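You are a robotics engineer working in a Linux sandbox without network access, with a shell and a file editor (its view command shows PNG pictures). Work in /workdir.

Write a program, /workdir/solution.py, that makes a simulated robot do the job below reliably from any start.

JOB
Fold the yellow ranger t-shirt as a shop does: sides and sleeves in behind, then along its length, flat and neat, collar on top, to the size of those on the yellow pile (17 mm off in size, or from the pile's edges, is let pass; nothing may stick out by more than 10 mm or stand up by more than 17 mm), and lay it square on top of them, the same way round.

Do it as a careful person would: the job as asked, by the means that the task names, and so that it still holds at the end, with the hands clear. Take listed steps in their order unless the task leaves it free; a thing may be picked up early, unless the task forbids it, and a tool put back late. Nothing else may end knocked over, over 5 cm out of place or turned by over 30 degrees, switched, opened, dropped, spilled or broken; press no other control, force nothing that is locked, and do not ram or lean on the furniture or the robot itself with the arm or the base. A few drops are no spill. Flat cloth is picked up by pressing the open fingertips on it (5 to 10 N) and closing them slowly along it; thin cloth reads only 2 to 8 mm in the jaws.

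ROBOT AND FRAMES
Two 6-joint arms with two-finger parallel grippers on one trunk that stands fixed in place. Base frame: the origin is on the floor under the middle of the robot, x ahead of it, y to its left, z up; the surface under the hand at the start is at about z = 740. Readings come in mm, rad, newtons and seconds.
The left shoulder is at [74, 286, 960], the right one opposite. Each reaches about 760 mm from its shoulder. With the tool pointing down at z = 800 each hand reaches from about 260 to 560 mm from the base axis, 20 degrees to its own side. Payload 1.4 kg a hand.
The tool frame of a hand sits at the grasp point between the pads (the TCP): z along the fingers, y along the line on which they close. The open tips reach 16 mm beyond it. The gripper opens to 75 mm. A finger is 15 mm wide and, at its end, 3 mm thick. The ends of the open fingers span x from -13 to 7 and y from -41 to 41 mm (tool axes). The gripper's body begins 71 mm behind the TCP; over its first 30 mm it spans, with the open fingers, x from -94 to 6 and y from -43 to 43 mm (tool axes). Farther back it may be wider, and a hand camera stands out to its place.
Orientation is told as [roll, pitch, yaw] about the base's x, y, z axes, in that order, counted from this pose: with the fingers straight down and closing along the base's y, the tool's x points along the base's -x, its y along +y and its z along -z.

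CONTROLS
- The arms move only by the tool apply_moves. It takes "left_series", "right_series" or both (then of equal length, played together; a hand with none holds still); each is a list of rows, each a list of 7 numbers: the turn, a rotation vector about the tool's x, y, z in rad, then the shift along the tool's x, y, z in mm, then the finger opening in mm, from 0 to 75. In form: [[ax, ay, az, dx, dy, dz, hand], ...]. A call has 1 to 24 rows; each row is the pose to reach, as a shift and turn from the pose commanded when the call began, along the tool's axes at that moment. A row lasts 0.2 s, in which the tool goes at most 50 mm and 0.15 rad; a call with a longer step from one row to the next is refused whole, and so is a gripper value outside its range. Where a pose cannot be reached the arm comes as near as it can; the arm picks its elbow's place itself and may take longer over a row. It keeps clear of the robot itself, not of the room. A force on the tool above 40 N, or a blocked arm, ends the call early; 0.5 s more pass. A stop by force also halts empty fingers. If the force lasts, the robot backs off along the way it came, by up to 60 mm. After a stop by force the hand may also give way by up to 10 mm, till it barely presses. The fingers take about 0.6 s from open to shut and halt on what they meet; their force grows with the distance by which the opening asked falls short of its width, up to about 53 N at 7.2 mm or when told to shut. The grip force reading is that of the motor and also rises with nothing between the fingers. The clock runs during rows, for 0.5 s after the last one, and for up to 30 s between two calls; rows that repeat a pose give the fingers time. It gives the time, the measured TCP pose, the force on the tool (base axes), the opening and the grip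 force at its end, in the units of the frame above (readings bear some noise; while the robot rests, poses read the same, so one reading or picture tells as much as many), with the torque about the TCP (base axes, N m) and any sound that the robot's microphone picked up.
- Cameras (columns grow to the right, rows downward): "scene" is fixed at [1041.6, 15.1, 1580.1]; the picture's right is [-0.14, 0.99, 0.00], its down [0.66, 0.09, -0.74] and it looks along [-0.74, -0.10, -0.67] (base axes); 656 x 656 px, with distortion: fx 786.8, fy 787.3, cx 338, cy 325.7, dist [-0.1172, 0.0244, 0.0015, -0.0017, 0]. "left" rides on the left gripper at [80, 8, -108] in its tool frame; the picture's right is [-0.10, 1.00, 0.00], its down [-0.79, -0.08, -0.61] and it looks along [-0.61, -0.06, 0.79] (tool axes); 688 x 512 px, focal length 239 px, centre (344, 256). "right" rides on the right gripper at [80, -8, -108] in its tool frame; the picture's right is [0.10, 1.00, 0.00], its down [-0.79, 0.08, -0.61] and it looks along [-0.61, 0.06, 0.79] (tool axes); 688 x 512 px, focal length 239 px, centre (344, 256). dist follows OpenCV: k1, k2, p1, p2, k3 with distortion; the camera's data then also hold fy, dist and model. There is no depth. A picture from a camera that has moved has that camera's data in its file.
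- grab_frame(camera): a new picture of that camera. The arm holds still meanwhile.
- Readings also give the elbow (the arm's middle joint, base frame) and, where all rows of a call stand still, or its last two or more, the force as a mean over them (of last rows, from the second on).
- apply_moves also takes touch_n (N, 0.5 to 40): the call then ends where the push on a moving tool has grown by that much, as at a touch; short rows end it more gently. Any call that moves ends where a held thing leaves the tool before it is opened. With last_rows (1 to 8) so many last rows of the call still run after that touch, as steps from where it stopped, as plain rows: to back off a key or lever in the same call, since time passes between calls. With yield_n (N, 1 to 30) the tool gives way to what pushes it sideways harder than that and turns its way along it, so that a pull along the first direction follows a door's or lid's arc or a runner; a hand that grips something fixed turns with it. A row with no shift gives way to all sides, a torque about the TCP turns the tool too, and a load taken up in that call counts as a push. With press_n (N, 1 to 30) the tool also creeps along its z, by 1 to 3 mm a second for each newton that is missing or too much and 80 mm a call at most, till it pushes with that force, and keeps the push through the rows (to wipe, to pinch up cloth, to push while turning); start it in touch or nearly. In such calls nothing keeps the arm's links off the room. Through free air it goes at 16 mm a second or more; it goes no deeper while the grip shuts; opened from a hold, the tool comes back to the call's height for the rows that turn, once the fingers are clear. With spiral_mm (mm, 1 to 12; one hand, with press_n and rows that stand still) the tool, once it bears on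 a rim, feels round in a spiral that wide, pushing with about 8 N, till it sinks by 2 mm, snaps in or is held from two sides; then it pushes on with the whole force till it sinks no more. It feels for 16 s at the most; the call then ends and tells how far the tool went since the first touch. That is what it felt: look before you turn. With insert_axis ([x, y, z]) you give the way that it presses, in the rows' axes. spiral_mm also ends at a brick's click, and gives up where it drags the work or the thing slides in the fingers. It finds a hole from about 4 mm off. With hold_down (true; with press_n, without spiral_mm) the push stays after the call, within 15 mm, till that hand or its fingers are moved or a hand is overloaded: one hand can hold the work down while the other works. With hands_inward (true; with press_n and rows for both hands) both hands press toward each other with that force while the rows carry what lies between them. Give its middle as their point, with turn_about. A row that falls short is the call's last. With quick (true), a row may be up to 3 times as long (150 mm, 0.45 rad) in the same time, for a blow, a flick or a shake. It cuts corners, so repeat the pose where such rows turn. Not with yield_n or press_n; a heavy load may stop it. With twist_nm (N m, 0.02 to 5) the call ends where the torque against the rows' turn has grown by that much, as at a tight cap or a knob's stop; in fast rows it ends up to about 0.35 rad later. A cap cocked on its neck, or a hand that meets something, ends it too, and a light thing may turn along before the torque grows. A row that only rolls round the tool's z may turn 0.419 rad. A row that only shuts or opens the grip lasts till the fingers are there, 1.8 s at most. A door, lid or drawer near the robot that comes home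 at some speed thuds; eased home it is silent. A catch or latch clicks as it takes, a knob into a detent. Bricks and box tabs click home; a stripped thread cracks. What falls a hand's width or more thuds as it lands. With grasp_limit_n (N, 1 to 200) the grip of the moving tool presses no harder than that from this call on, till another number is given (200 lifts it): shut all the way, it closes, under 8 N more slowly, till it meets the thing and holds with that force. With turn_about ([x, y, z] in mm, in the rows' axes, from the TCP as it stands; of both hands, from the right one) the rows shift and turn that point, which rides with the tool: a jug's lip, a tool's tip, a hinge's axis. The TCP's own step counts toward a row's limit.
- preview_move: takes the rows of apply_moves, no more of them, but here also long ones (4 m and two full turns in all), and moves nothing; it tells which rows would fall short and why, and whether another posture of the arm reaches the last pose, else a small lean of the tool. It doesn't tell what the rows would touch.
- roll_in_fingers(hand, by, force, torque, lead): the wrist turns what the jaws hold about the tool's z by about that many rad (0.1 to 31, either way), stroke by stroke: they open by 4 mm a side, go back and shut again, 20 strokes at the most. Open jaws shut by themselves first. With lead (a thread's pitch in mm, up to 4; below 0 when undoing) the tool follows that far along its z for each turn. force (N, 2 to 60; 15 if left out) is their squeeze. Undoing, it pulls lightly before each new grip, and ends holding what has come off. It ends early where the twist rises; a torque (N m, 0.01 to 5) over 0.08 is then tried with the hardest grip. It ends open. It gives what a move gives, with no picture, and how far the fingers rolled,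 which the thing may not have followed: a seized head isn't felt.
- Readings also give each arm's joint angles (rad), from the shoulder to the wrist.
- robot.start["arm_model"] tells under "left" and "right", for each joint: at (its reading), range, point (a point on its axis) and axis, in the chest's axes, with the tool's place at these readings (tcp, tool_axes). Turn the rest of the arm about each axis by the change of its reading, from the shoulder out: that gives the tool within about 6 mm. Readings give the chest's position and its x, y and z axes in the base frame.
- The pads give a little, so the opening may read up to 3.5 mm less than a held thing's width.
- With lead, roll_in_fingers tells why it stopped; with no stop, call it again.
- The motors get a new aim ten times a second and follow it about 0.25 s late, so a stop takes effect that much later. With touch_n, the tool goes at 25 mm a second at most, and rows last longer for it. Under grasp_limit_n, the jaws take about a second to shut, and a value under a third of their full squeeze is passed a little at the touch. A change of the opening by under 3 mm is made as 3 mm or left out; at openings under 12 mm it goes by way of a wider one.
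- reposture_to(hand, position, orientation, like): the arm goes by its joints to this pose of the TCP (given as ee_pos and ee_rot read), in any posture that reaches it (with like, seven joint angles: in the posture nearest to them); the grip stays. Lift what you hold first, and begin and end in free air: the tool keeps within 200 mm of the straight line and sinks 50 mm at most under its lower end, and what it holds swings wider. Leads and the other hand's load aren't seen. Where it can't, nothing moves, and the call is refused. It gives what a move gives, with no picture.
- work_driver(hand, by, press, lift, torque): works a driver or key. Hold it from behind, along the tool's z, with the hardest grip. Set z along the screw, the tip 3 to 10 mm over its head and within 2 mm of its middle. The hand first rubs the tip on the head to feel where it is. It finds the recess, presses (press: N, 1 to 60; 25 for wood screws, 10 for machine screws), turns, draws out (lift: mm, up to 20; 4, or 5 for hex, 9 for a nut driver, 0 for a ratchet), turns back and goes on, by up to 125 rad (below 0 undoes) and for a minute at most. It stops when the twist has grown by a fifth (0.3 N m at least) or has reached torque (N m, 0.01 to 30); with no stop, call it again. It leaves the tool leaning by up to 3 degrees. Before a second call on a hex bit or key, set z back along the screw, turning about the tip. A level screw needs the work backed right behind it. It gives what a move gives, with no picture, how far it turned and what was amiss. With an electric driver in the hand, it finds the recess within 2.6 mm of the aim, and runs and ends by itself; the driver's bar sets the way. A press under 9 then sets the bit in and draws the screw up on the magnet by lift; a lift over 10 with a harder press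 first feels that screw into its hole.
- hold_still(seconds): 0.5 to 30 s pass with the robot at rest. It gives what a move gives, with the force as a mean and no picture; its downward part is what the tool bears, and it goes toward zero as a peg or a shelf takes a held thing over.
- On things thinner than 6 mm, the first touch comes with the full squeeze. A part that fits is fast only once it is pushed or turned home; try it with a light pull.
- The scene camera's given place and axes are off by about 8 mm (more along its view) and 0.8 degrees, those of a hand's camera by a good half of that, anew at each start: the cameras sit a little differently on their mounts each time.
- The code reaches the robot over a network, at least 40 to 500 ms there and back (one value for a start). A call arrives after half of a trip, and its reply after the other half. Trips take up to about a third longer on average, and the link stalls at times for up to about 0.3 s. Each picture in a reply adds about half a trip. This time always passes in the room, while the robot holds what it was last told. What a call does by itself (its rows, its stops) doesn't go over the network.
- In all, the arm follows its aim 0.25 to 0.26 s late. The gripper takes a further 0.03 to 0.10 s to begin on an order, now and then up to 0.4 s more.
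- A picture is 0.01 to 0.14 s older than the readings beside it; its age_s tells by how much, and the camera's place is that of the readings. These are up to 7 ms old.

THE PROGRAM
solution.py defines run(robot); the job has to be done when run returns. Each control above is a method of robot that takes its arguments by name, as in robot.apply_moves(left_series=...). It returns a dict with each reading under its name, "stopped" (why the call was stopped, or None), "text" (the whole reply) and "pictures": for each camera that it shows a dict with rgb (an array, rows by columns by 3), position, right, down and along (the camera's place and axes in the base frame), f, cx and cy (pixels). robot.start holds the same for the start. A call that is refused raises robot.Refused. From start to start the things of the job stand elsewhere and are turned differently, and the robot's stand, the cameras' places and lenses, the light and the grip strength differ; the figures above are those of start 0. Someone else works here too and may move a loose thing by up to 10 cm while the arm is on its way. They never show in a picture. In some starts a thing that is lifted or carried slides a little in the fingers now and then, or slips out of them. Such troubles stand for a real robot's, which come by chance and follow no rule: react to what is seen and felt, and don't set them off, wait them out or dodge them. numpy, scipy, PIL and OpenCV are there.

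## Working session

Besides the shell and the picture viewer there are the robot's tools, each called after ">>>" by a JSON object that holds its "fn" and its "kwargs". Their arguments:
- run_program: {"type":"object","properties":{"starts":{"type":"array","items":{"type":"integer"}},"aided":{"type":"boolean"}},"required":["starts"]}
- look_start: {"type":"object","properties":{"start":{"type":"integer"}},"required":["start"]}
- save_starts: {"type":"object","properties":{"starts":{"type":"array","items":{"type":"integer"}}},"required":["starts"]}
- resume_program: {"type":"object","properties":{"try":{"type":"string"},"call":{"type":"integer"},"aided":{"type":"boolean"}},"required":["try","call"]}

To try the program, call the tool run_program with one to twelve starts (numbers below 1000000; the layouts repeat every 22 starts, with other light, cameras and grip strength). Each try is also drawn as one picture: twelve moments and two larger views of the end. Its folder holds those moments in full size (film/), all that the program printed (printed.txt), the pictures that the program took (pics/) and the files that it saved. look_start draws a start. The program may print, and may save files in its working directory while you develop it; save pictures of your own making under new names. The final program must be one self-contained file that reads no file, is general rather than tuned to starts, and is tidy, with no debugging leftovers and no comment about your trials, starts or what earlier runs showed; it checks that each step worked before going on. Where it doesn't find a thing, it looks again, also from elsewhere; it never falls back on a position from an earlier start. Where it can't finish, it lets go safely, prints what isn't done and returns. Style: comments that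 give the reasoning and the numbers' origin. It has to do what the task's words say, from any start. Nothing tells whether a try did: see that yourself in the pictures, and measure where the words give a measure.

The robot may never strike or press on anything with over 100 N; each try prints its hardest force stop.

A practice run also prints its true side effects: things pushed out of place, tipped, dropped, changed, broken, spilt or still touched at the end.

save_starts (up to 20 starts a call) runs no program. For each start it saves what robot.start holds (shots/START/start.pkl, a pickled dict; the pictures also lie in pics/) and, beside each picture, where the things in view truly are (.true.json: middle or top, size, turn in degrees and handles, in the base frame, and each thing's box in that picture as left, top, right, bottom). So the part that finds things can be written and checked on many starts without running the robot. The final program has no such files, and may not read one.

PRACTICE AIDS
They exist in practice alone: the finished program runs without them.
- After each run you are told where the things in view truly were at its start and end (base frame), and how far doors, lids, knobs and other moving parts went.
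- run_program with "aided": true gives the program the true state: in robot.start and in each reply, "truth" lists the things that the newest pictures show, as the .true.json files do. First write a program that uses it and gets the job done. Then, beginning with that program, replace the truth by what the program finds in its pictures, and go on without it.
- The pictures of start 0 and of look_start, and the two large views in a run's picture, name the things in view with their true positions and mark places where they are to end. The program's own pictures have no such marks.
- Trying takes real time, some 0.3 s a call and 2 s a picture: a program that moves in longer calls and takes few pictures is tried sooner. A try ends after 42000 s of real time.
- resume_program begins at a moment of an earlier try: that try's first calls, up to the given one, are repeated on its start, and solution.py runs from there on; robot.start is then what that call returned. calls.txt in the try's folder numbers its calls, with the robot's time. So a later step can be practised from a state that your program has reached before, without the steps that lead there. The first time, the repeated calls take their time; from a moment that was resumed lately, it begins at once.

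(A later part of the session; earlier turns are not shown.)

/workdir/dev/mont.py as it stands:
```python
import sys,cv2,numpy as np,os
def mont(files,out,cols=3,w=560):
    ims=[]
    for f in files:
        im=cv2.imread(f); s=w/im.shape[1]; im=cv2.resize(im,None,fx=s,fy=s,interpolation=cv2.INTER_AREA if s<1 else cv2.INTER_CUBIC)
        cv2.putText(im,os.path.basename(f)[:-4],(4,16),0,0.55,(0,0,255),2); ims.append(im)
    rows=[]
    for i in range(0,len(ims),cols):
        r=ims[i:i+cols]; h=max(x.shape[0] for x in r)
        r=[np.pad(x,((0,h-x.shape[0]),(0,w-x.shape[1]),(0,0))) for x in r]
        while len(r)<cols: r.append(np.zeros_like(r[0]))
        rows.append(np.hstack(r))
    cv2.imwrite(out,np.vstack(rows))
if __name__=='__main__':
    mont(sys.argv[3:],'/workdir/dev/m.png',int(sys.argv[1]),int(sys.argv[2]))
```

```bash
cd /workdir; for s in 18 40 62 84 106 150 172 32 10; do echo == $s; grep -E " (press|shut|shut2) " runs/009_start$s/log.txt | head -3| cut -c1-260; done; ls runs | head -30; for d in runs/007_start* runs/008*; do echo == $d; cat $d/printed.txt | cut -c1-200 | head -20; done | head -120
```

```text
== 18
   8.8 w  50 press | l tip [564. 139. 742.] err [ 2. -3.  2.] F [-10.   3.   4.] gap 30.5 0N | r tip [227.  43. 744.] err [-0.  4.  3.] F [-1. -1.  6.] gap 30.2 0N  
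  16.5 w 281 shut | l tip [571. 138. 741.] err [ 9. -4.  1.] F [-10.   1.   9.] gap 3.1 51N | r tip [227.  45. 742.] err [0. 6. 1.] F [-1. -2. 11.] gap 0.0 26N  
  50.1 w 806 press | r tip [315. 293. 842.] err [ 32. -55. 102.] F [ -4. -14.  -1.] gap 35.8 0N | l tip [524. 520. 775.] err [-1.  4. 35.] F [-12.  -5.   1.] gap 36.1 0N  
== 40
   8.3 w  44 press | l tip [562. 139. 742.] err [ 1. -4.  2.] F [-6.  1.  3.] gap 22.2 0N | r tip [227.  43. 744.] err [-1.  3.  3.] F [-2. -1.  7.] gap 21.5 0N  
  12.0 w 140 shut | l tip [571. 137. 741.] err [ 9. -6.  1.] F [-8.  1. 10.] gap 2.5 52N | r tip [227.  44. 742.] err [-1.  4.  2.] F [-0. -3. 10.] gap 0.0 40N  
  38.4 w 517 press | r tip [319. 312. 838.] err [ 28. -47.  98.] F [ -2. -10.   0.] gap 35.8 0N | l tip [539. 523. 784.] err [ 2.  4. 44.] F [-1. -0.  1.] gap 36.2 0N  
== 62
   8.6 w  43 press | l tip [500. 121. 742.] err [ 2. -2.  2.] F [ 1. -1.  6.] gap 30.4 0N | r tip [260.  53. 744.] err [1. 3. 2.] F [-1. -1.  6.] gap 30.4 0N  
  16.2 w 289 shut | l tip [501. 121. 742.] err [ 3. -3.  2.] F [-1.  1.  9.] gap 3.2 52N | r tip [259.  57. 742.] err [ 0.  7. -0.] F [-2. -4. 10.] gap 0.0 40N  
  39.2 w 713 press | r tip [315. 234. 748.] err [ 2. 11.  8.] F [-3. -7.  4.] gap 36.0 0N | l tip [450. 481. 740.] err [ 2.  5. -0.] F [-1.  0.  6.] gap 36.0 0N  
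== 84
   7.0 w  36 press | l tip [566. 140. 743.] err [ 1. -3.  3.] F [-0. -1.  4.] gap 39.9 0N | r tip [227.  43. 744.] err [-1.  4.  2.] F [-2. -1.  6.] gap 39.9 0N  
  14.1 w 239 shut | l tip [572. 139. 741.] err [ 8. -4.  1.] F [-8.  2.  9.] gap 3.0 48N | r tip [227.  43. 743.] err [-1.  3.  0.] F [-2. -4. 10.] gap 0.0 24N  
  42.3 w 750 press | r tip [299. 274. 842.] err [ 31. -56. 102.] F [-2. -7.  0.] gap 29.6 0N | l tip [512. 501. 767.] err [ 2.  5. 27.] F [3. 1. 2.] gap 30.0 0N  
== 106
   7.5 w  38 press | l tip [566. 139. 742.] err [ 2. -3.  1.] F [-7.  2.  3.] gap 30.2 0N | r tip [227.  43. 744.] err [-1.  3.  4.] F [-1. -1.  7.] gap 29.5 0N  
  10.5 w 116 shut | l tip [570. 139. 741.] err [ 6. -3.  0.] F [-10.   3.   9.] gap 2.9 52N | r tip [228.  42. 742.] err [-1.  3.  2.] F [-3. -3. 10.] gap 0.0 33N  
  36.6 w 574 press | r tip [311. 282. 845.] err [ 32. -57. 105.] F [ -5. -14.   0.] gap 36.0 0N | l tip [518. 514. 777.] err [ 2.  5. 37.] F [-2. -0.  1.] gap 35.8 0N  
== 150
   7.7 w  44 press | l tip [565. 139. 742.] err [ 3. -4.  2.] F [-9.  2.  4.] gap 30.0 0N | r tip [227.  43. 744.] err [1. 3. 4.] F [-1. -1.  7.] gap 30.4 0N  
  10.8 w 127 shut | l tip [571. 138. 741.] err [ 9. -5.  1.] F [-12.   3.   9.] gap 2.7 52N | r tip [227.  46. 742.] err [1. 5. 2.] F [-2. -2. 10.] gap 0.0 39N  
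  35.0 w 624 press | l tip [460. 252. 742.] err [ 4. -0.  2.] F [-1. -0.  5.] gap 30.0 1N | r tip [323. -70. 744.] err [3. 2. 1.] F [-2. -1.  7.] gap 29.6 0N  
== 172
   7.6 w  37 press | l tip [563. 140. 742.] err [-1. -3.  1.] F [-10.   2.   3.] gap 29.6 0N | r tip [227.  43. 744.] err [0. 4. 4.] F [-1. -1.  7.] gap 30.4 0N  
  10.4 w 109 shut | l tip [569. 139. 742.] err [ 5. -4.  1.] F [ 0. -2. 10.] gap 2.9 52N | r tip [228.  43. 742.] err [1. 5. 2.] F [ 0. -1. 10.] gap 0.0 34N  
  34.4 w 524 press | l tip [460. 246. 743.] err [ 4. -2.  2.] F [-1. -0.  6.] gap 29.8 1N | r tip [323. -76. 742.] err [3. 1. 1.] F [-2. -1.  7.] gap 30.1 0N  
== 32
   7.1 w  48 press | l tip [583.  32. 750.] err [ 6. -7. 10.] F [-9.  4.  5.] gap 30.4 0N | r tip [ 311. -217.  742.] err [ 3.  1. -2.] F [-1. -2.  9.] gap 30.0 0N  
  15.1 w 328 shut | l tip [607.  16. 750.] err [ 29. -23.  10.] F [-4.  1. 10.] gap 2.5 52N | r tip [ 313. -212.  741.] err [ 4.  5. -2.] F [-3. -1. 10.] gap 0.0 38N  
== 10
   7.1 w  25 press | l tip [575.  -2. 755.] err [ 6. -7.  4.] F [-8.  4.  2.] gap 74.9 0N | r tip [ 367. -170.  746.] err [ 2.  1. -5.] F [0. 0. 2.] gap 74.9 0N  
002_start1
004_start5
005_start13
005_start19
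005_start5
005_start8
006_start5
007_start118
007_start140
007_start162
007_start184
007_start206
007_start228
007_start30
007_start52
007_start74
007_start8
007_start96
008_start8
009_start10
009_start106
009_start150
009_start172
009_start18
009_start32
009_start40
009_start54
009_start62
009_start84
== runs/007_start118
Traceback (most recent call last):
  File "solution.py", line 160, in run
    take(rig,keys,op)
    ~~~~^^^^^^^^^^^^^
  File "solution.py", line 139, in take
    for h,k in keys.items(): rig.jump(h,key(h,k[:2],k[2]+70,k[3],k[4:]))
                             ~~~~~~~~^^^^^^^^^^^^^^^^^^^^^^^^^^^^^^^^^^^
  File "solution.py", line 56, in jump
    s.r=s.robot.reposture_to(hand=h,position=p.tolist(),orientation=rpy(R).tolist()); s.cmd[h]=(p,R); s.key[h]=k.copy(); s.note('jump',[h])
        ~~~~~~~~~~~~~~~~~~~~^^^^^^^^^^^^^^^^^^^^^^^^^^^^^^^^^^^^^^^^^^^^^^^^^^^^^^^^
Refused: it found no way there; nothing moved
== runs/007_start140
Traceback (most recent call last):
  File "solution.py", line 160, in run
    take(rig,keys,op)
    ~~~~^^^^^^^^^^^^^
  File "solution.py", line 139, in take
    for h,k in keys.items(): rig.jump(h,key(h,k[:2],k[2]+70,k[3],k[4:]))
                             ~~~~~~~~^^^^^^^^^^^^^^^^^^^^^^^^^^^^^^^^^^^
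  File "solution.py", line 56, in jump
    s.r=s.robot.reposture_to(hand=h,position=p.tolist(),orientation=rpy(R).tolist()); s.cmd[h]=(p,R); s.key[h]=k.copy(); s.note('jump',[h])
        ~~~~~~~~~~~~~~~~~~~~^^^^^^^^^^^^^^^^^^^^^^^^^^^^^^^^^^^^^^^^^^^^^^^^^^^^^^^^
Refused: it found no way there; nothing moved
== runs/007_start162
Traceback (most recent call last):
  File "solution.py", line 160, in run
    take(rig,keys,op)
    ~~~~^^^^^^^^^^^^^
  File "solution.py", line 139, in take
    for h,k in keys.items(): rig.jump(h,key(h,k[:2],k[2]+70,k[3],k[4:]))
                             ~~~~~~~~^^^^^^^^^^^^^^^^^^^^^^^^^^^^^^^^^^^
  File "solution.py", line 56, in jump
    s.r=s.robot.reposture_to(hand=h,position=p.tolist(),orientation=rpy(R).tolist()); s.cmd[h]=(p,R); s.key[h]=k.copy(); s.note('jump',[h])
        ~~~~~~~~~~~~~~~~~~~~^^^^^^^^^^^^^^^^^^^^^^^^^^^^^^^^^^^^^^^^^^^^^^^^^^^^^^^^
Refused: it found no way there; nothing moved
== runs/007_start184
Traceback (most recent call last):
  File "solution.py", line 154, in run
    for h,k in keys.items(): rig.jump(h,up(k,70))
                             ~~~~~~~~^^^^^^^^^^^^
  File "solution.py", line 56, in jump
    s.r=s.robot.reposture_to(hand=h,position=p.tolist(),orientation=rpy(R).tolist()); s.cmd[h]=(p,R); s.key[h]=k.copy(); s.note('jump',[h])
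        ~~~~~~~~~~~~~~~~~~~~^^^^^^^^^^^^^^^^^^^^^^^^^^^^^^^^^^^^^^^^^^^^^^^^^^^^^^^^
Refused: it found no way there; nothing moved
== runs/007_start206
Traceback (most recent call last):
  File "solution.py", line 160, in run
    take(rig,keys,op)
    ~~~~^^^^^^^^^^^^^
  File "solution.py", line 139, in take
    for h,k in keys.items(): rig.jump(h,key(h,k[:2],k[2]+70,k[3],k[4:]))
                             ~~~~~~~~^^^^^^^^^^^^^^^^^^^^^^^^^^^^^^^^^^^
  File "solution.py", line 56, in jump
    s.r=s.robot.reposture_to(hand=h,position=p.tolist(),orientation=rpy(R).tolist()); s.cmd[h]=(p,R); s.key[h]=k.copy(); s.note('jump',[h])
        ~~~~~~~~~~~~~~~~~~~~^^^^^^^^^^^^^^^^^^^^^^^^^^^^^^^^^^^^^^^^^^^^^^^^^^^^^^^^
Refused: it found no way there; nothing moved
== runs/007_start228
Traceback (most recent call last):
  File "solution.py", line 160, in run
    take(rig,keys,op)
    ~~~~^^^^^^^^^^^^^
  File "solution.py", line 139, in take
    for h,k in keys.items(): rig.jump(h,key(h,k[:2],k[2]+70,k[3],k[4:]))
                             ~~~~~~~~^^^^^^^^^^^^^^^^^^^^^^^^^^^^^^^^^^^
  File "solution.py", line 56, in jump
    s.r=s.robot.reposture_to(hand=h,position=p.tolist(),orientation=rpy(R).tolist()); s.cmd[h]=(p,R); s.key[h]=k.copy(); s.note('jump',[h])
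        ~~~~~~~~~~~~~~~~~~~~^^^^^^^^^^^^^^^^^^^^^^^^^^^^^^^^^^^^^^^^^^^^^^^^^^^^^^^^
```

View /workdir/runs/009_start18/film.png

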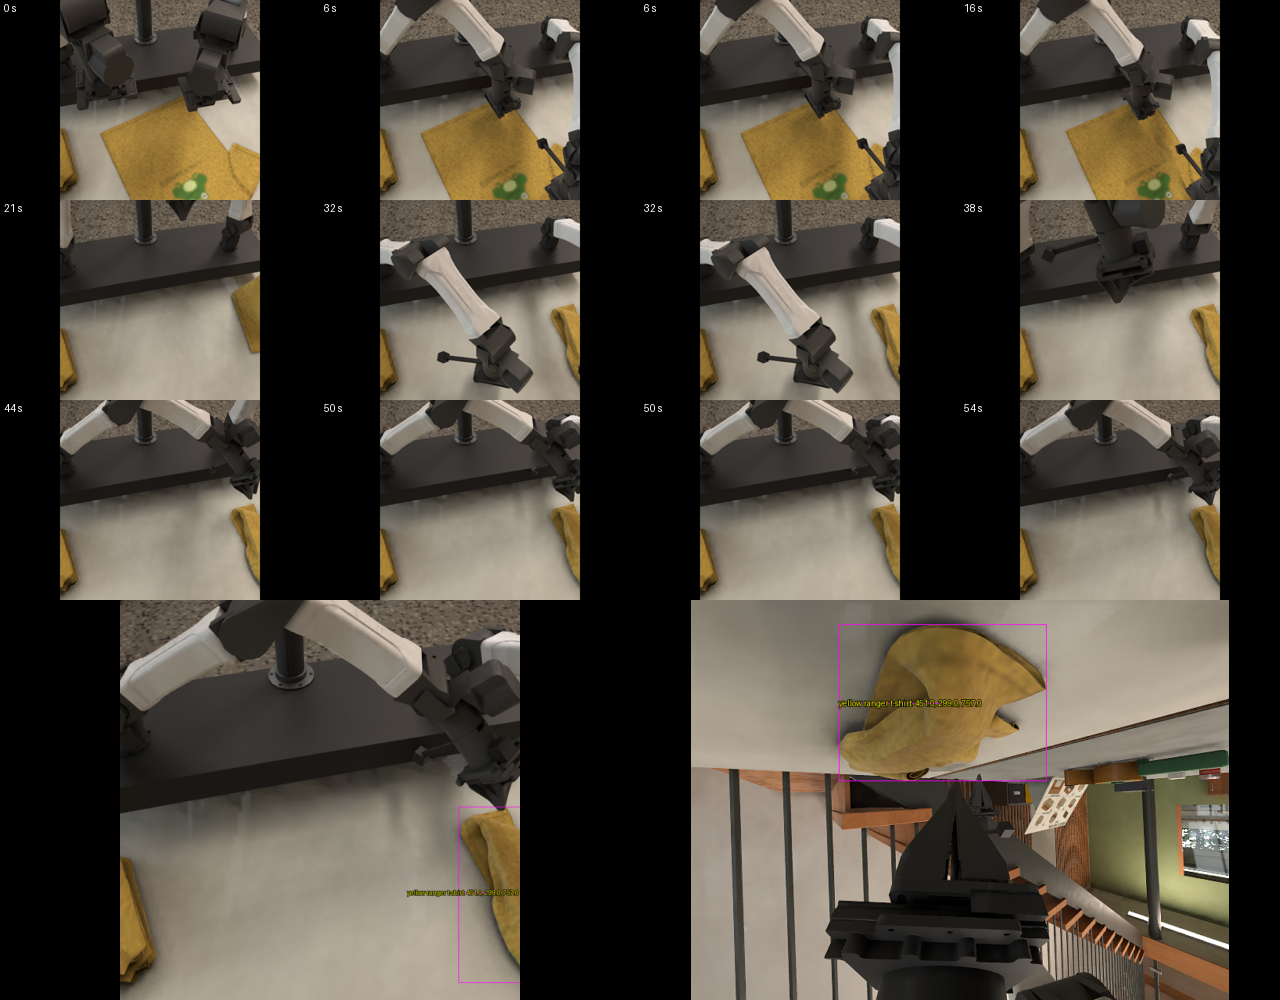

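```bash
cd /workdir; ls runs/009_start18/film; cat runs/006_start5/printed.txt | cut -c1-250 | head -40; cat runs/006_start5/calls.txt | cut -c1-200| head -30; tail -40 runs/006_start5/solution.py
```

```text
00_0s.png
01_6s.png
02_6s.png
03_16s.png
04_21s.png
05_32s.png
06_32s.png
07_38s.png
08_44s.png
09_50s.png
10_50s.png
11_54s.png
/workdir/runs/006_start5 ['.link', 'solution.py', 'printed.txt', 'pics'] solution.py
import os
def run(robot):
    print(os.getcwd(), os.listdir('.'), __file__ if '__file__' in globals() else None)cat: runs/006_start5/calls.txt: No such file or directory
```

```bash
cd /workdir; cat runs/009_start18/calls.txt | cut -c1-400 | head -12; python3 dev/mont.py 2 1312 $(ls runs/009_start18/film/* | sed -n '3,4p') $(ls runs/009_start32/film/* | sed -n '3,4p')
```

```text
1 1.4 s reposture_to
2 3.1 s reposture_to
3 4.5 s reposture_to
4 5.9 s apply_moves
5 7.0 s apply_moves
6 8.8 s apply_moves
7 16.5 s apply_moves
8 20.9 s apply_moves
9 21.3 s grab_frame
10 25.8 s apply_moves
11 32.3 s apply_moves
12 33.9 s apply_moves
```

```bash
cd /workdir; cat runs/008_start8/log.txt | cut -c1-250 | head; cat runs/008_start8/printed.txt | cut -c1-250 | head; cat runs/004_start5/printed.txt | cut -c1-220 | head -40;  tail -45 runs/004_start5/solution.py; python3 dev/mont.py 2 1312 runs/009_start18/film/01_6s.png runs/009_start18/film/03_16s.png
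```

```text
   1.5 w   0 jump | l tip [631. 160. 818.] err [-1. -2.  5.] F [-16.   4.  -0.] gap 75.0 0N 
   2.7 w   1 jump | r tip [287. -98. 817.] err [2. 2. 4.] F [1. 0. 2.] gap 75.0 0N 
   2.7 w   1 0 every row is in reach ['stopped', 'text', 'every row is in reach', 'truth', 'pictures']
   2.7 w   2 40 every row is in reach ['stopped', 'text', 'every row is in reach', 'truth', 'pictures']
   2.7 w   2 80 every row is in reach ['stopped', 'text', 'every row is in reach', 'truth', 'pictures']
   2.7 w   2 120 right hand would fall short: row 1 (row 1: the arm would meet the other arm; short by 28.0 mm and 0.0 rad; no clear posture reaches the last pose from here; it does with the tool turned by [0.157, 0.209, 0.0] rad about the base axes)
   5.1 w   3 jump | l tip [401. 453. 897.] err [ 1.  3. -3.] F [7. 2. 0.] gap 75.0 0N 
   5.1 w   4 220 0 every row is in reach
   5.1 w   4 220 90 right hand would fall short: row 1 (row 1: the arm would meet the robot's body; short by 10.0 mm and 0.175 rad; no clear posture reaches the last pose from here; it does with the tool turned by [-0.19
   5.1 w   4 200 0 every row is in reach
['Refused', '__class__', '__copy__', '__deepcopy__', '__delattr__', '__dict__', '__dir__', '__doc__', '__eq__', '__firstlineno__', '__format__', '__ge__', '__getattr__', '__getattribute__', '__getstate__', '__gt__', '__h
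[{'name': 'yellow ranger t-shirt', 'centre': [450.0, -26.0, 742.0], 'corners': [[512.0, -297.0, 743.0], [613.0, 198.0, 743.0], [257.0, 183.0, 742.0], [190.0, -143.0, 742.0]], 'top_z': 748.0, 'own_corners': [[257.0, 183.0
t: 1.2
left_ee_pos: [307.3, 127.4, 953.0]
left_ee_rot: [-0.016, 0.0, -0.005]
left_wrist_force: [-0.3, -0.6, 0.2]
left_torque: [0.01, -0.04, 0.01]
left_finger_gap: 75.0
left_gripper_force: 0.1
left_joint angles: [0.529, 0.251, 0.0, 1.648, 1.234, 1.557, 0.524]
left_elbow: [134.0, 257.0, 1216.0]
right_ee_pos: [261.9, -77.9, 854.8]
right_ee_rot: [0.019, -0.002, 0.005]
right_wrist_force: [-0.2, -0.1, 2.7]
right_torque: [0.0, 0.1, 0.05]
right_finger_gap: 75.0
right_gripper_force: 0.0
right_joint angles: [0.73, 0.323, 0.0, 1.962, 0.843, 1.559, 0.724]
right_elbow: [137.1, -231.0, 1210.0]
chest position: [0.1, 0.1, 960.0]
chest axes: [[1.0, 0.0, 0.0], [0.0, 1.0, 0.0], [0.0, 0.0, 1.0]]
1.2 None [261.9, -77.9, 854.8] [0.019, -0.002, 0.005] [-0.2, -0.1, 2.7] 75.0 0.0 [] wall 0.9
2.6 None [260.9, -76.8, 788.5] [0.011, -0.002, 0.003] [0.4, 0.3, 2.7] 39.5 0.1 [] wall 1.9
t: 2.6
left_ee_pos: [307.3, 127.4, 953.0]
left_ee_rot: [-0.016, 0.0, -0.005]
left_wrist_force: [0.3, 0.3, 0.1]
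left_torque: [0.01, -0.02, -0.02]
left_finger_gap: 75.0
left_gripper_force: 0.1
left_joint angles: [0.529, 0.251, 0.0, 1.648, 1.234, 1.557, 0.524]
left_elbow: [134.0, 257.0, 1216.0]
right_ee_pos: [260.9, -76.8, 788.5]
right_ee_rot: [0.011, -0.002, 0.003]
right_wrist_force: [0.4, 0.3, 2.7]
right_torque: [-0.01, 0.07, 0.05]
right_finger_gap: 39.5
right_gripper_force: 0.1
right_joint angles: [0.735, 0.471, 0.0, 2.059, 0.602, 1.564, 0.731]
right_elbow: [164.1, -206.2, 1194.9]
import numpy as np, time, pickle
from scipy.spatial.transform import Rotation as Rot
R0=np.diag([-1.,1,-1])
def rmat(rpy): return Rot.from_euler('xyz',rpy).as_matrix()@R0
def run(robot):
    print(dir(robot))
    st=robot.start
    print(st.get('truth'))
    cmd={h:[np.array(st[h+'_ee_pos']),rmat(st[h+'_ee_rot']),75] for h in('left','right')}
    def show(r,h='right'):
        print(r['t'],r['stopped'],r[h+'_ee_pos'],r[h+'_ee_rot'],r[h+'_wrist_force'],r[h+'_finger_gap'],r[h+'_gripper_force'],list(r['pictures']),'wall %.1f'%(time.time()-t0))
    def go(h,p,rpy,g,n=None,**kw):
        p0,Ra,g0=cmd[h]; Rb=rmat(rpy)
        d=Ra.T@(np.array(p)-p0); w=Rot.from_matrix(Ra.T@Rb).as_rotvec()
        n=n or max(1,int(np.ceil(max(np.linalg.norm(d)/30,np.linalg.norm(w)/0.12))))
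        rows=[[*(w*k/n),*(d*k/n),g0+(g-g0)*k/n] for k in range(1,n+1)]
        r=robot.apply_moves(**{h+'_series':[[float(x) for x in q] for q in rows]},**kw)
        cmd[h]=[np.array(p,float),Rb,g]; show(r,h); return r
    t0=time.time()
    r=robot.reposture_to(hand='right',position=[260,-80,850],orientation=[0,0,0]); print(r['text']); show(r)
    cmd['right']=[np.array([260,-80,850.]),rmat([0,0,0]),75]
    r=go('right',[260,-80,785],[0,0,0],40); print(r['text'])
    r=go('right',[260,-80,740],[0,0,0],40,n=9,touch_n=5); print(r['text'])
    r=robot.apply_moves(right_series=[[0,0,0,0,0,0,40]]*4,press_n=7); print(r['text']); show(r)
    r=robot.apply_moves(right_series=[[0,0,0,0,0,0,max(0,40-5*k)] for k in range(1,11)],press_n=7); print(r['text']); show(r)
    robot.grab_frame(camera='right')
    r=robot.apply_moves(right_series=[[0,0,0,0,0,-20*k,0] for k in range(1,6)]); show(r)
    r=robot.grab_frame(camera='scene'); print(r['text'], r.get('truth'))
    r=robot.apply_moves(right_series=[[0,0,0,0,0,-20*k,0] for k in range(1,8)]); show(r)
    robot.grab_frame(camera='scene'); robot.grab_frame(camera='left');r=robot.grab_frame(camera='right');  print(r.get('truth'))
    print('wall',time.time()-t0)
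```

View /workdir/dev/m.png

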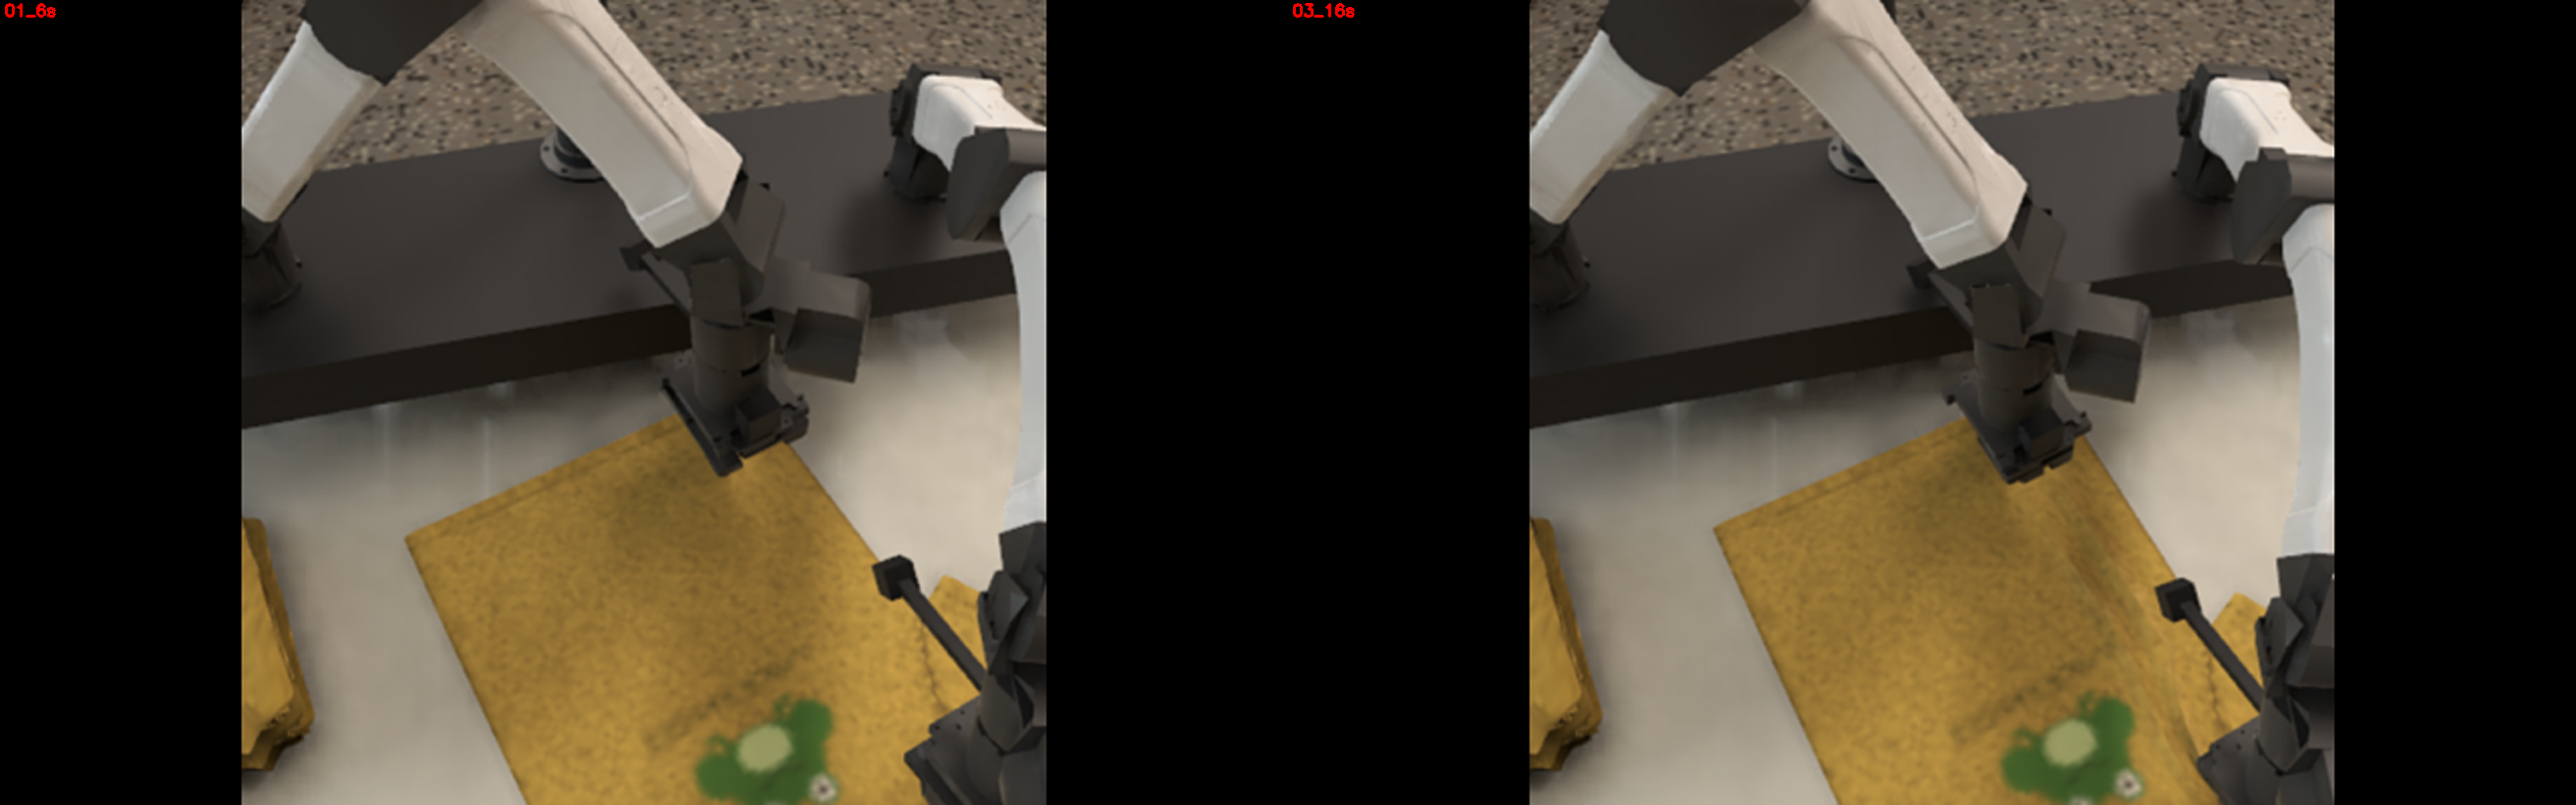

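```bash
cd /workdir; grep -E "^[0-9]+\.[0-9] " runs/004_start5/printed.txt | cut -c1-260; grep -i -E "press|touch" runs/004_start5/printed.txt | cut -c1-300 | head
```

```text
1.2 None [261.9, -77.9, 854.8] [0.019, -0.002, 0.005] [-0.2, -0.1, 2.7] 75.0 0.0 [] wall 0.9
2.6 None [260.9, -76.8, 788.5] [0.011, -0.002, 0.003] [0.4, 0.3, 2.7] 39.5 0.1 [] wall 1.9
5.0 stopped in row 8 (right hand): the force on the tool changed by as much as was asked; the commanded pose now lies on the row's line, as far along as the tool got [259.4, -77.9, 760.4] [0.005, 0.002, 0.003] [-1.1, -2.6, 1.5] 39.5 0.1 [] wall 10.6
6.7 None [260.2, -77.6, 758.9] [0.009, 0.0, 0.004] [-0.2, -0.6, 6.9] 39.5 0.0 [] wall 30.9
9.2 stopped in row 7 (right hand): the held thing left the tool; the commanded pose is now the measured one [259.1, -77.9, 760.2] [0.005, 0.009, 0.0] [-0.4, 0.6, 0.9] 4.8 5.5 [] wall 66.4
11.5 None [260.2, -77.8, 852.1] [0.005, 0.007, 0.0] [0.4, -0.6, -3.8] 3.2 59.0 [] wall 101.6
14.2 None [263.5, -78.7, 991.5] [0.005, 0.009, -0.002] [-1.3, -0.4, -3.5] 3.2 59.8 [] wall 131.5
```

```bash
cd /workdir; for s in 62 150 172; do echo == $s; grep -E " (press|shut|shut2) " runs/009_start$s/log.txt | tail -n +3| cut -c1-260; done; python3 - <<'E'
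import json,glob
from PIL import Image
print(glob.glob('/workdir/runs/004_start5/pics/*.png'))
E
python3 dev/mont.py 2 900 runs/004_start5/pics/*right.png
```

```text
== 62
  39.2 w 713 press | r tip [315. 234. 748.] err [ 2. 11.  8.] F [-3. -7.  4.] gap 36.0 0N | l tip [450. 481. 740.] err [ 2.  5. -0.] F [-1.  0.  6.] gap 36.0 0N  
  41.3 w 791 shut | r tip [332. 233. 745.] err [19. 10.  5.] F [-4. -5.  4.] gap 1.6 29N | l tip [453. 478. 739.] err [ 5.  2. -1.] F [-8.  0.  7.] gap 0.0 35N  
  61.1 w1096 press | l tip [448. 134. 746.] err [ 5. -2.  6.] F [-0.  0.  6.] gap 36.0 0N  
  63.2 w1146 shut | l tip [455. 139. 744.] err [12.  3.  4.] F [-5.  0.  8.] gap 6.4 9N  
  91.0 w1390 shut | r tip [562. 256. 759.] err [-41. -51. -26.] F [-1. -1. -1.] gap 0.0 39N  
== 150
  35.0 w 624 press | l tip [460. 252. 742.] err [ 4. -0.  2.] F [-1. -0.  5.] gap 30.0 1N | r tip [323. -70. 744.] err [3. 2. 1.] F [-2. -1.  7.] gap 29.6 0N  
  37.8 w 706 shut | l tip [462. 250. 741.] err [ 6. -2.  1.] F [-3.  1.  9.] gap 1.5 52N | r tip [328. -71. 743.] err [8. 1. 1.] F [-0. -2.  9.] gap 0.0 40N  
  55.1 w 977 press | r tip [306. 134. 747.] err [0. 4. 5.] F [-1.  0.  4.] gap 36.1 0N  
  58.0 w1047 shut | r tip [309. 138. 746.] err [3. 8. 4.] F [-1. -2.  8.] gap 3.4 41N  
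== 172
  34.4 w 524 press | l tip [460. 246. 743.] err [ 4. -2.  2.] F [-1. -0.  6.] gap 29.8 1N | r tip [323. -76. 742.] err [3. 1. 1.] F [-2. -1.  7.] gap 30.1 0N  
  37.0 w 622 shut | l tip [461. 245. 741.] err [ 5. -2.  1.] F [-1.  0.  9.] gap 2.7 52N | r tip [325. -75. 742.] err [5. 1. 1.] F [-1. -2.  9.] gap 0.0 37N  
  53.9 w 922 press | r tip [305. 128. 748.] err [-1.  1.  6.] F [-1. -1.  5.] gap 35.7 0N  
  60.9 w1106 shut | r tip [307. 129. 747.] err [0. 3. 5.] F [-4. -6. 10.] gap 5.8 6N  
['/workdir/runs/004_start5/pics/000_scene.png', '/workdir/runs/004_start5/pics/010_scene.png', '/workdir/runs/004_start5/pics/000_left.png', '/workdir/runs/004_start5/pics/013_left.png', '/workdir/runs/004_start5/pics/000_right.png', '/workdir/runs/004_start5/pics/014_right.png', '/workdir/runs/004_start5/pics/007_right.png', '/workdir/runs/004_start5/pics/012_scene.png']
```

View /workdir/dev/m.png

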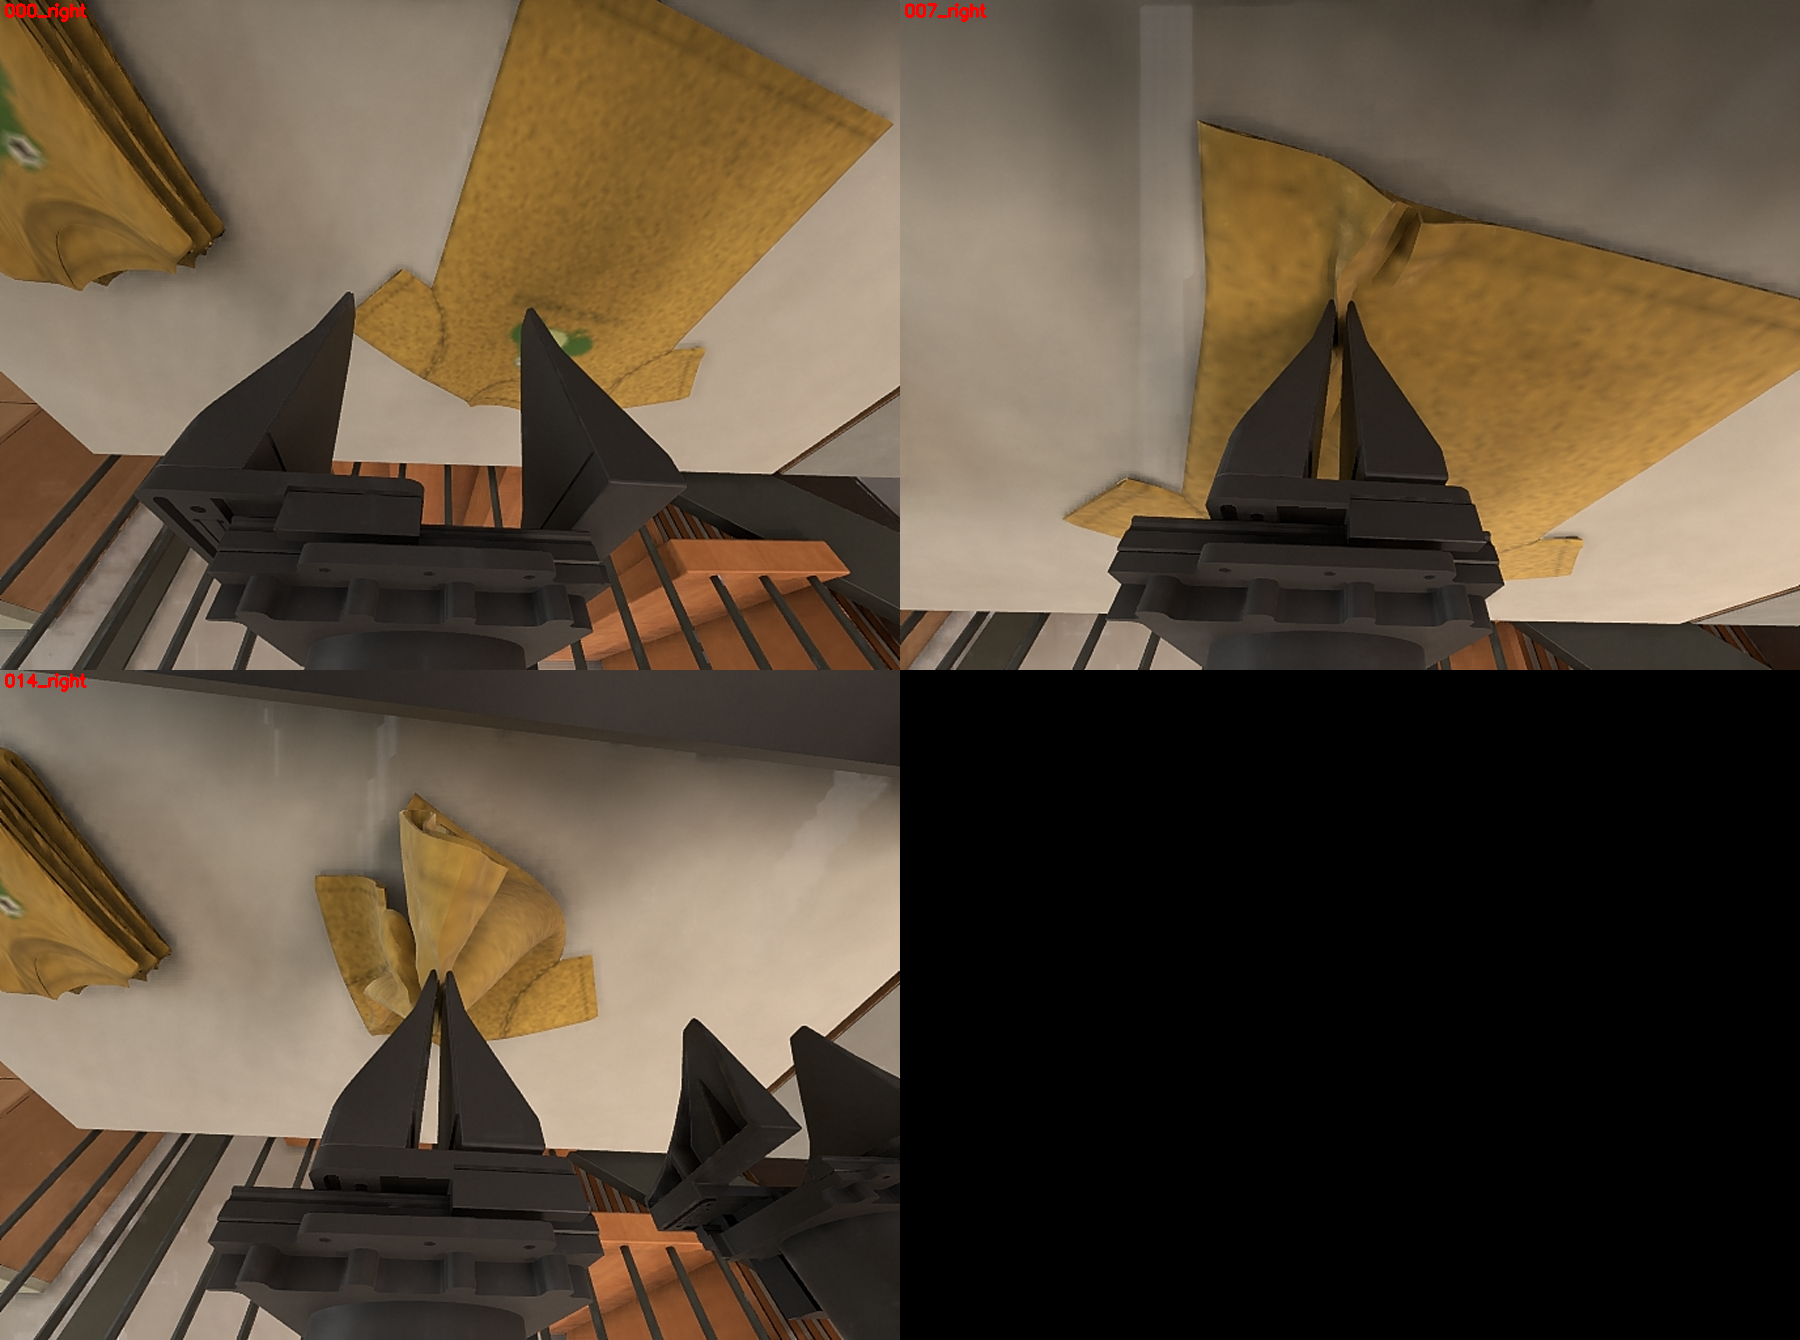

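```bash
cd /workdir; grep -v -E "^(left|right)_|^chest|^t:" runs/004_start5/printed.txt | cut -c1-330 | tail -n +3; grep -E "^right_(ee_pos|wrist|finger|gripper|torque)" runs/004_start5/printed.txt
```

```text
1.2 None [261.9, -77.9, 854.8] [0.019, -0.002, 0.005] [-0.2, -0.1, 2.7] 75.0 0.0 [] wall 0.9
2.6 None [260.9, -76.8, 788.5] [0.011, -0.002, 0.003] [0.4, 0.3, 2.7] 39.5 0.1 [] wall 1.9
right joints allow a turn about the tool's z of: [1.222, -2.269]
5.0 stopped in row 8 (right hand): the force on the tool changed by as much as was asked; the commanded pose now lies on the row's line, as far along as the tool got [259.4, -77.9, 760.4] [0.005, 0.002, 0.003] [-1.1, -2.6, 1.5] 39.5 0.1 [] wall 10.6
right joints allow a turn about the tool's z of: [1.222, -2.269]
stopped in row 8 (right hand): the force on the tool changed by as much as was asked; the commanded pose now lies on the row's line, as far along as the tool got
right joints allow a turn about the tool's z of: [1.222, -2.269]
6.7 None [260.2, -77.6, 758.9] [0.009, 0.0, 0.004] [-0.2, -0.6, 6.9] 39.5 0.0 [] wall 30.9
right joints allow a turn about the tool's z of: [1.222, -2.443]
stopped in row 7 (right hand): the held thing left the tool; the commanded pose is now the measured one
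9.2 stopped in row 7 (right hand): the held thing left the tool; the commanded pose is now the measured one [259.1, -77.9, 760.2] [0.005, 0.009, 0.0] [-0.4, 0.6, 0.9] 4.8 5.5 [] wall 66.4
11.5 None [260.2, -77.8, 852.1] [0.005, 0.007, 0.0] [0.4, -0.6, -3.8] 3.2 59.0 [] wall 101.6
taken [{'name': 'yellow ranger t-shirt', 'centre': [425.0, -34.0, 756.0], 'corners': [[454.0, -286.0, 743.0], [630.0, -132.0, 742.0], [565.0, 196.0, 743.0], [217.0, 130.0, 749.0]], 'top_z': 845.0, 'own_corners': [[217.0, 130.0, 749.0], [202.0, -78.0, 779.0], [466.0, -283.0, 743.0], [574.0, 187.0, 743.0]], 'lies_open': 0.89, 'nec
14.2 None [263.5, -78.7, 991.5] [0.005, 0.009, -0.002] [-1.3, -0.4, -3.5] 3.2 59.8 [] wall 131.5
[{'name': 'yellow ranger t-shirt', 'centre': [351.0, -59.0, 804.0], 'corners': [[292.0, -212.0, 742.0], [521.0, -167.0, 742.0], [453.0, 160.0, 743.0], [206.0, -73.0, 975.0]], 'top_z': 985.0, 'own_corners': [[209.0, -110.0, 742.0], [204.0, -97.0, 918.0], [304.0, -216.0, 741.0], [463.0, 151.0, 743.0]], 'lies_open': 0.53, 'neck': [
wall 143.99801635742188
right_ee_pos: [261.9, -77.9, 854.8]
right_wrist_force: [-0.2, -0.1, 2.7]
right_torque: [0.0, 0.1, 0.05]
right_finger_gap: 75.0
right_gripper_force: 0.0
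right_ee_pos: [260.9, -76.8, 788.5]
right_wrist_force: [0.4, 0.3, 2.7]
right_torque: [-0.01, 0.07, 0.05]
right_finger_gap: 39.5
right_gripper_force: 0.1
right_ee_pos: [259.4, -77.9, 760.4]
right_wrist_force: [-1.1, -2.6, 1.5]
right_torque: [0.1, 0.04, 0.08]
right_finger_gap: 39.5
right_gripper_force: 0.1
right_ee_pos: [260.2, -77.6, 758.9]
right_wrist_force: [-0.2, -0.6, 6.9]
right_torque: [-0.13, 0.04, 0.02]
right_finger_gap: 39.5
right_gripper_force: 0.0
right_ee_pos: [259.1, -77.9, 760.2]
right_wrist_force: [-0.4, 0.6, 0.9]
right_torque: [-0.09, 0.04, -0.02]
right_finger_gap: 4.8
right_gripper_force: 5.5
```

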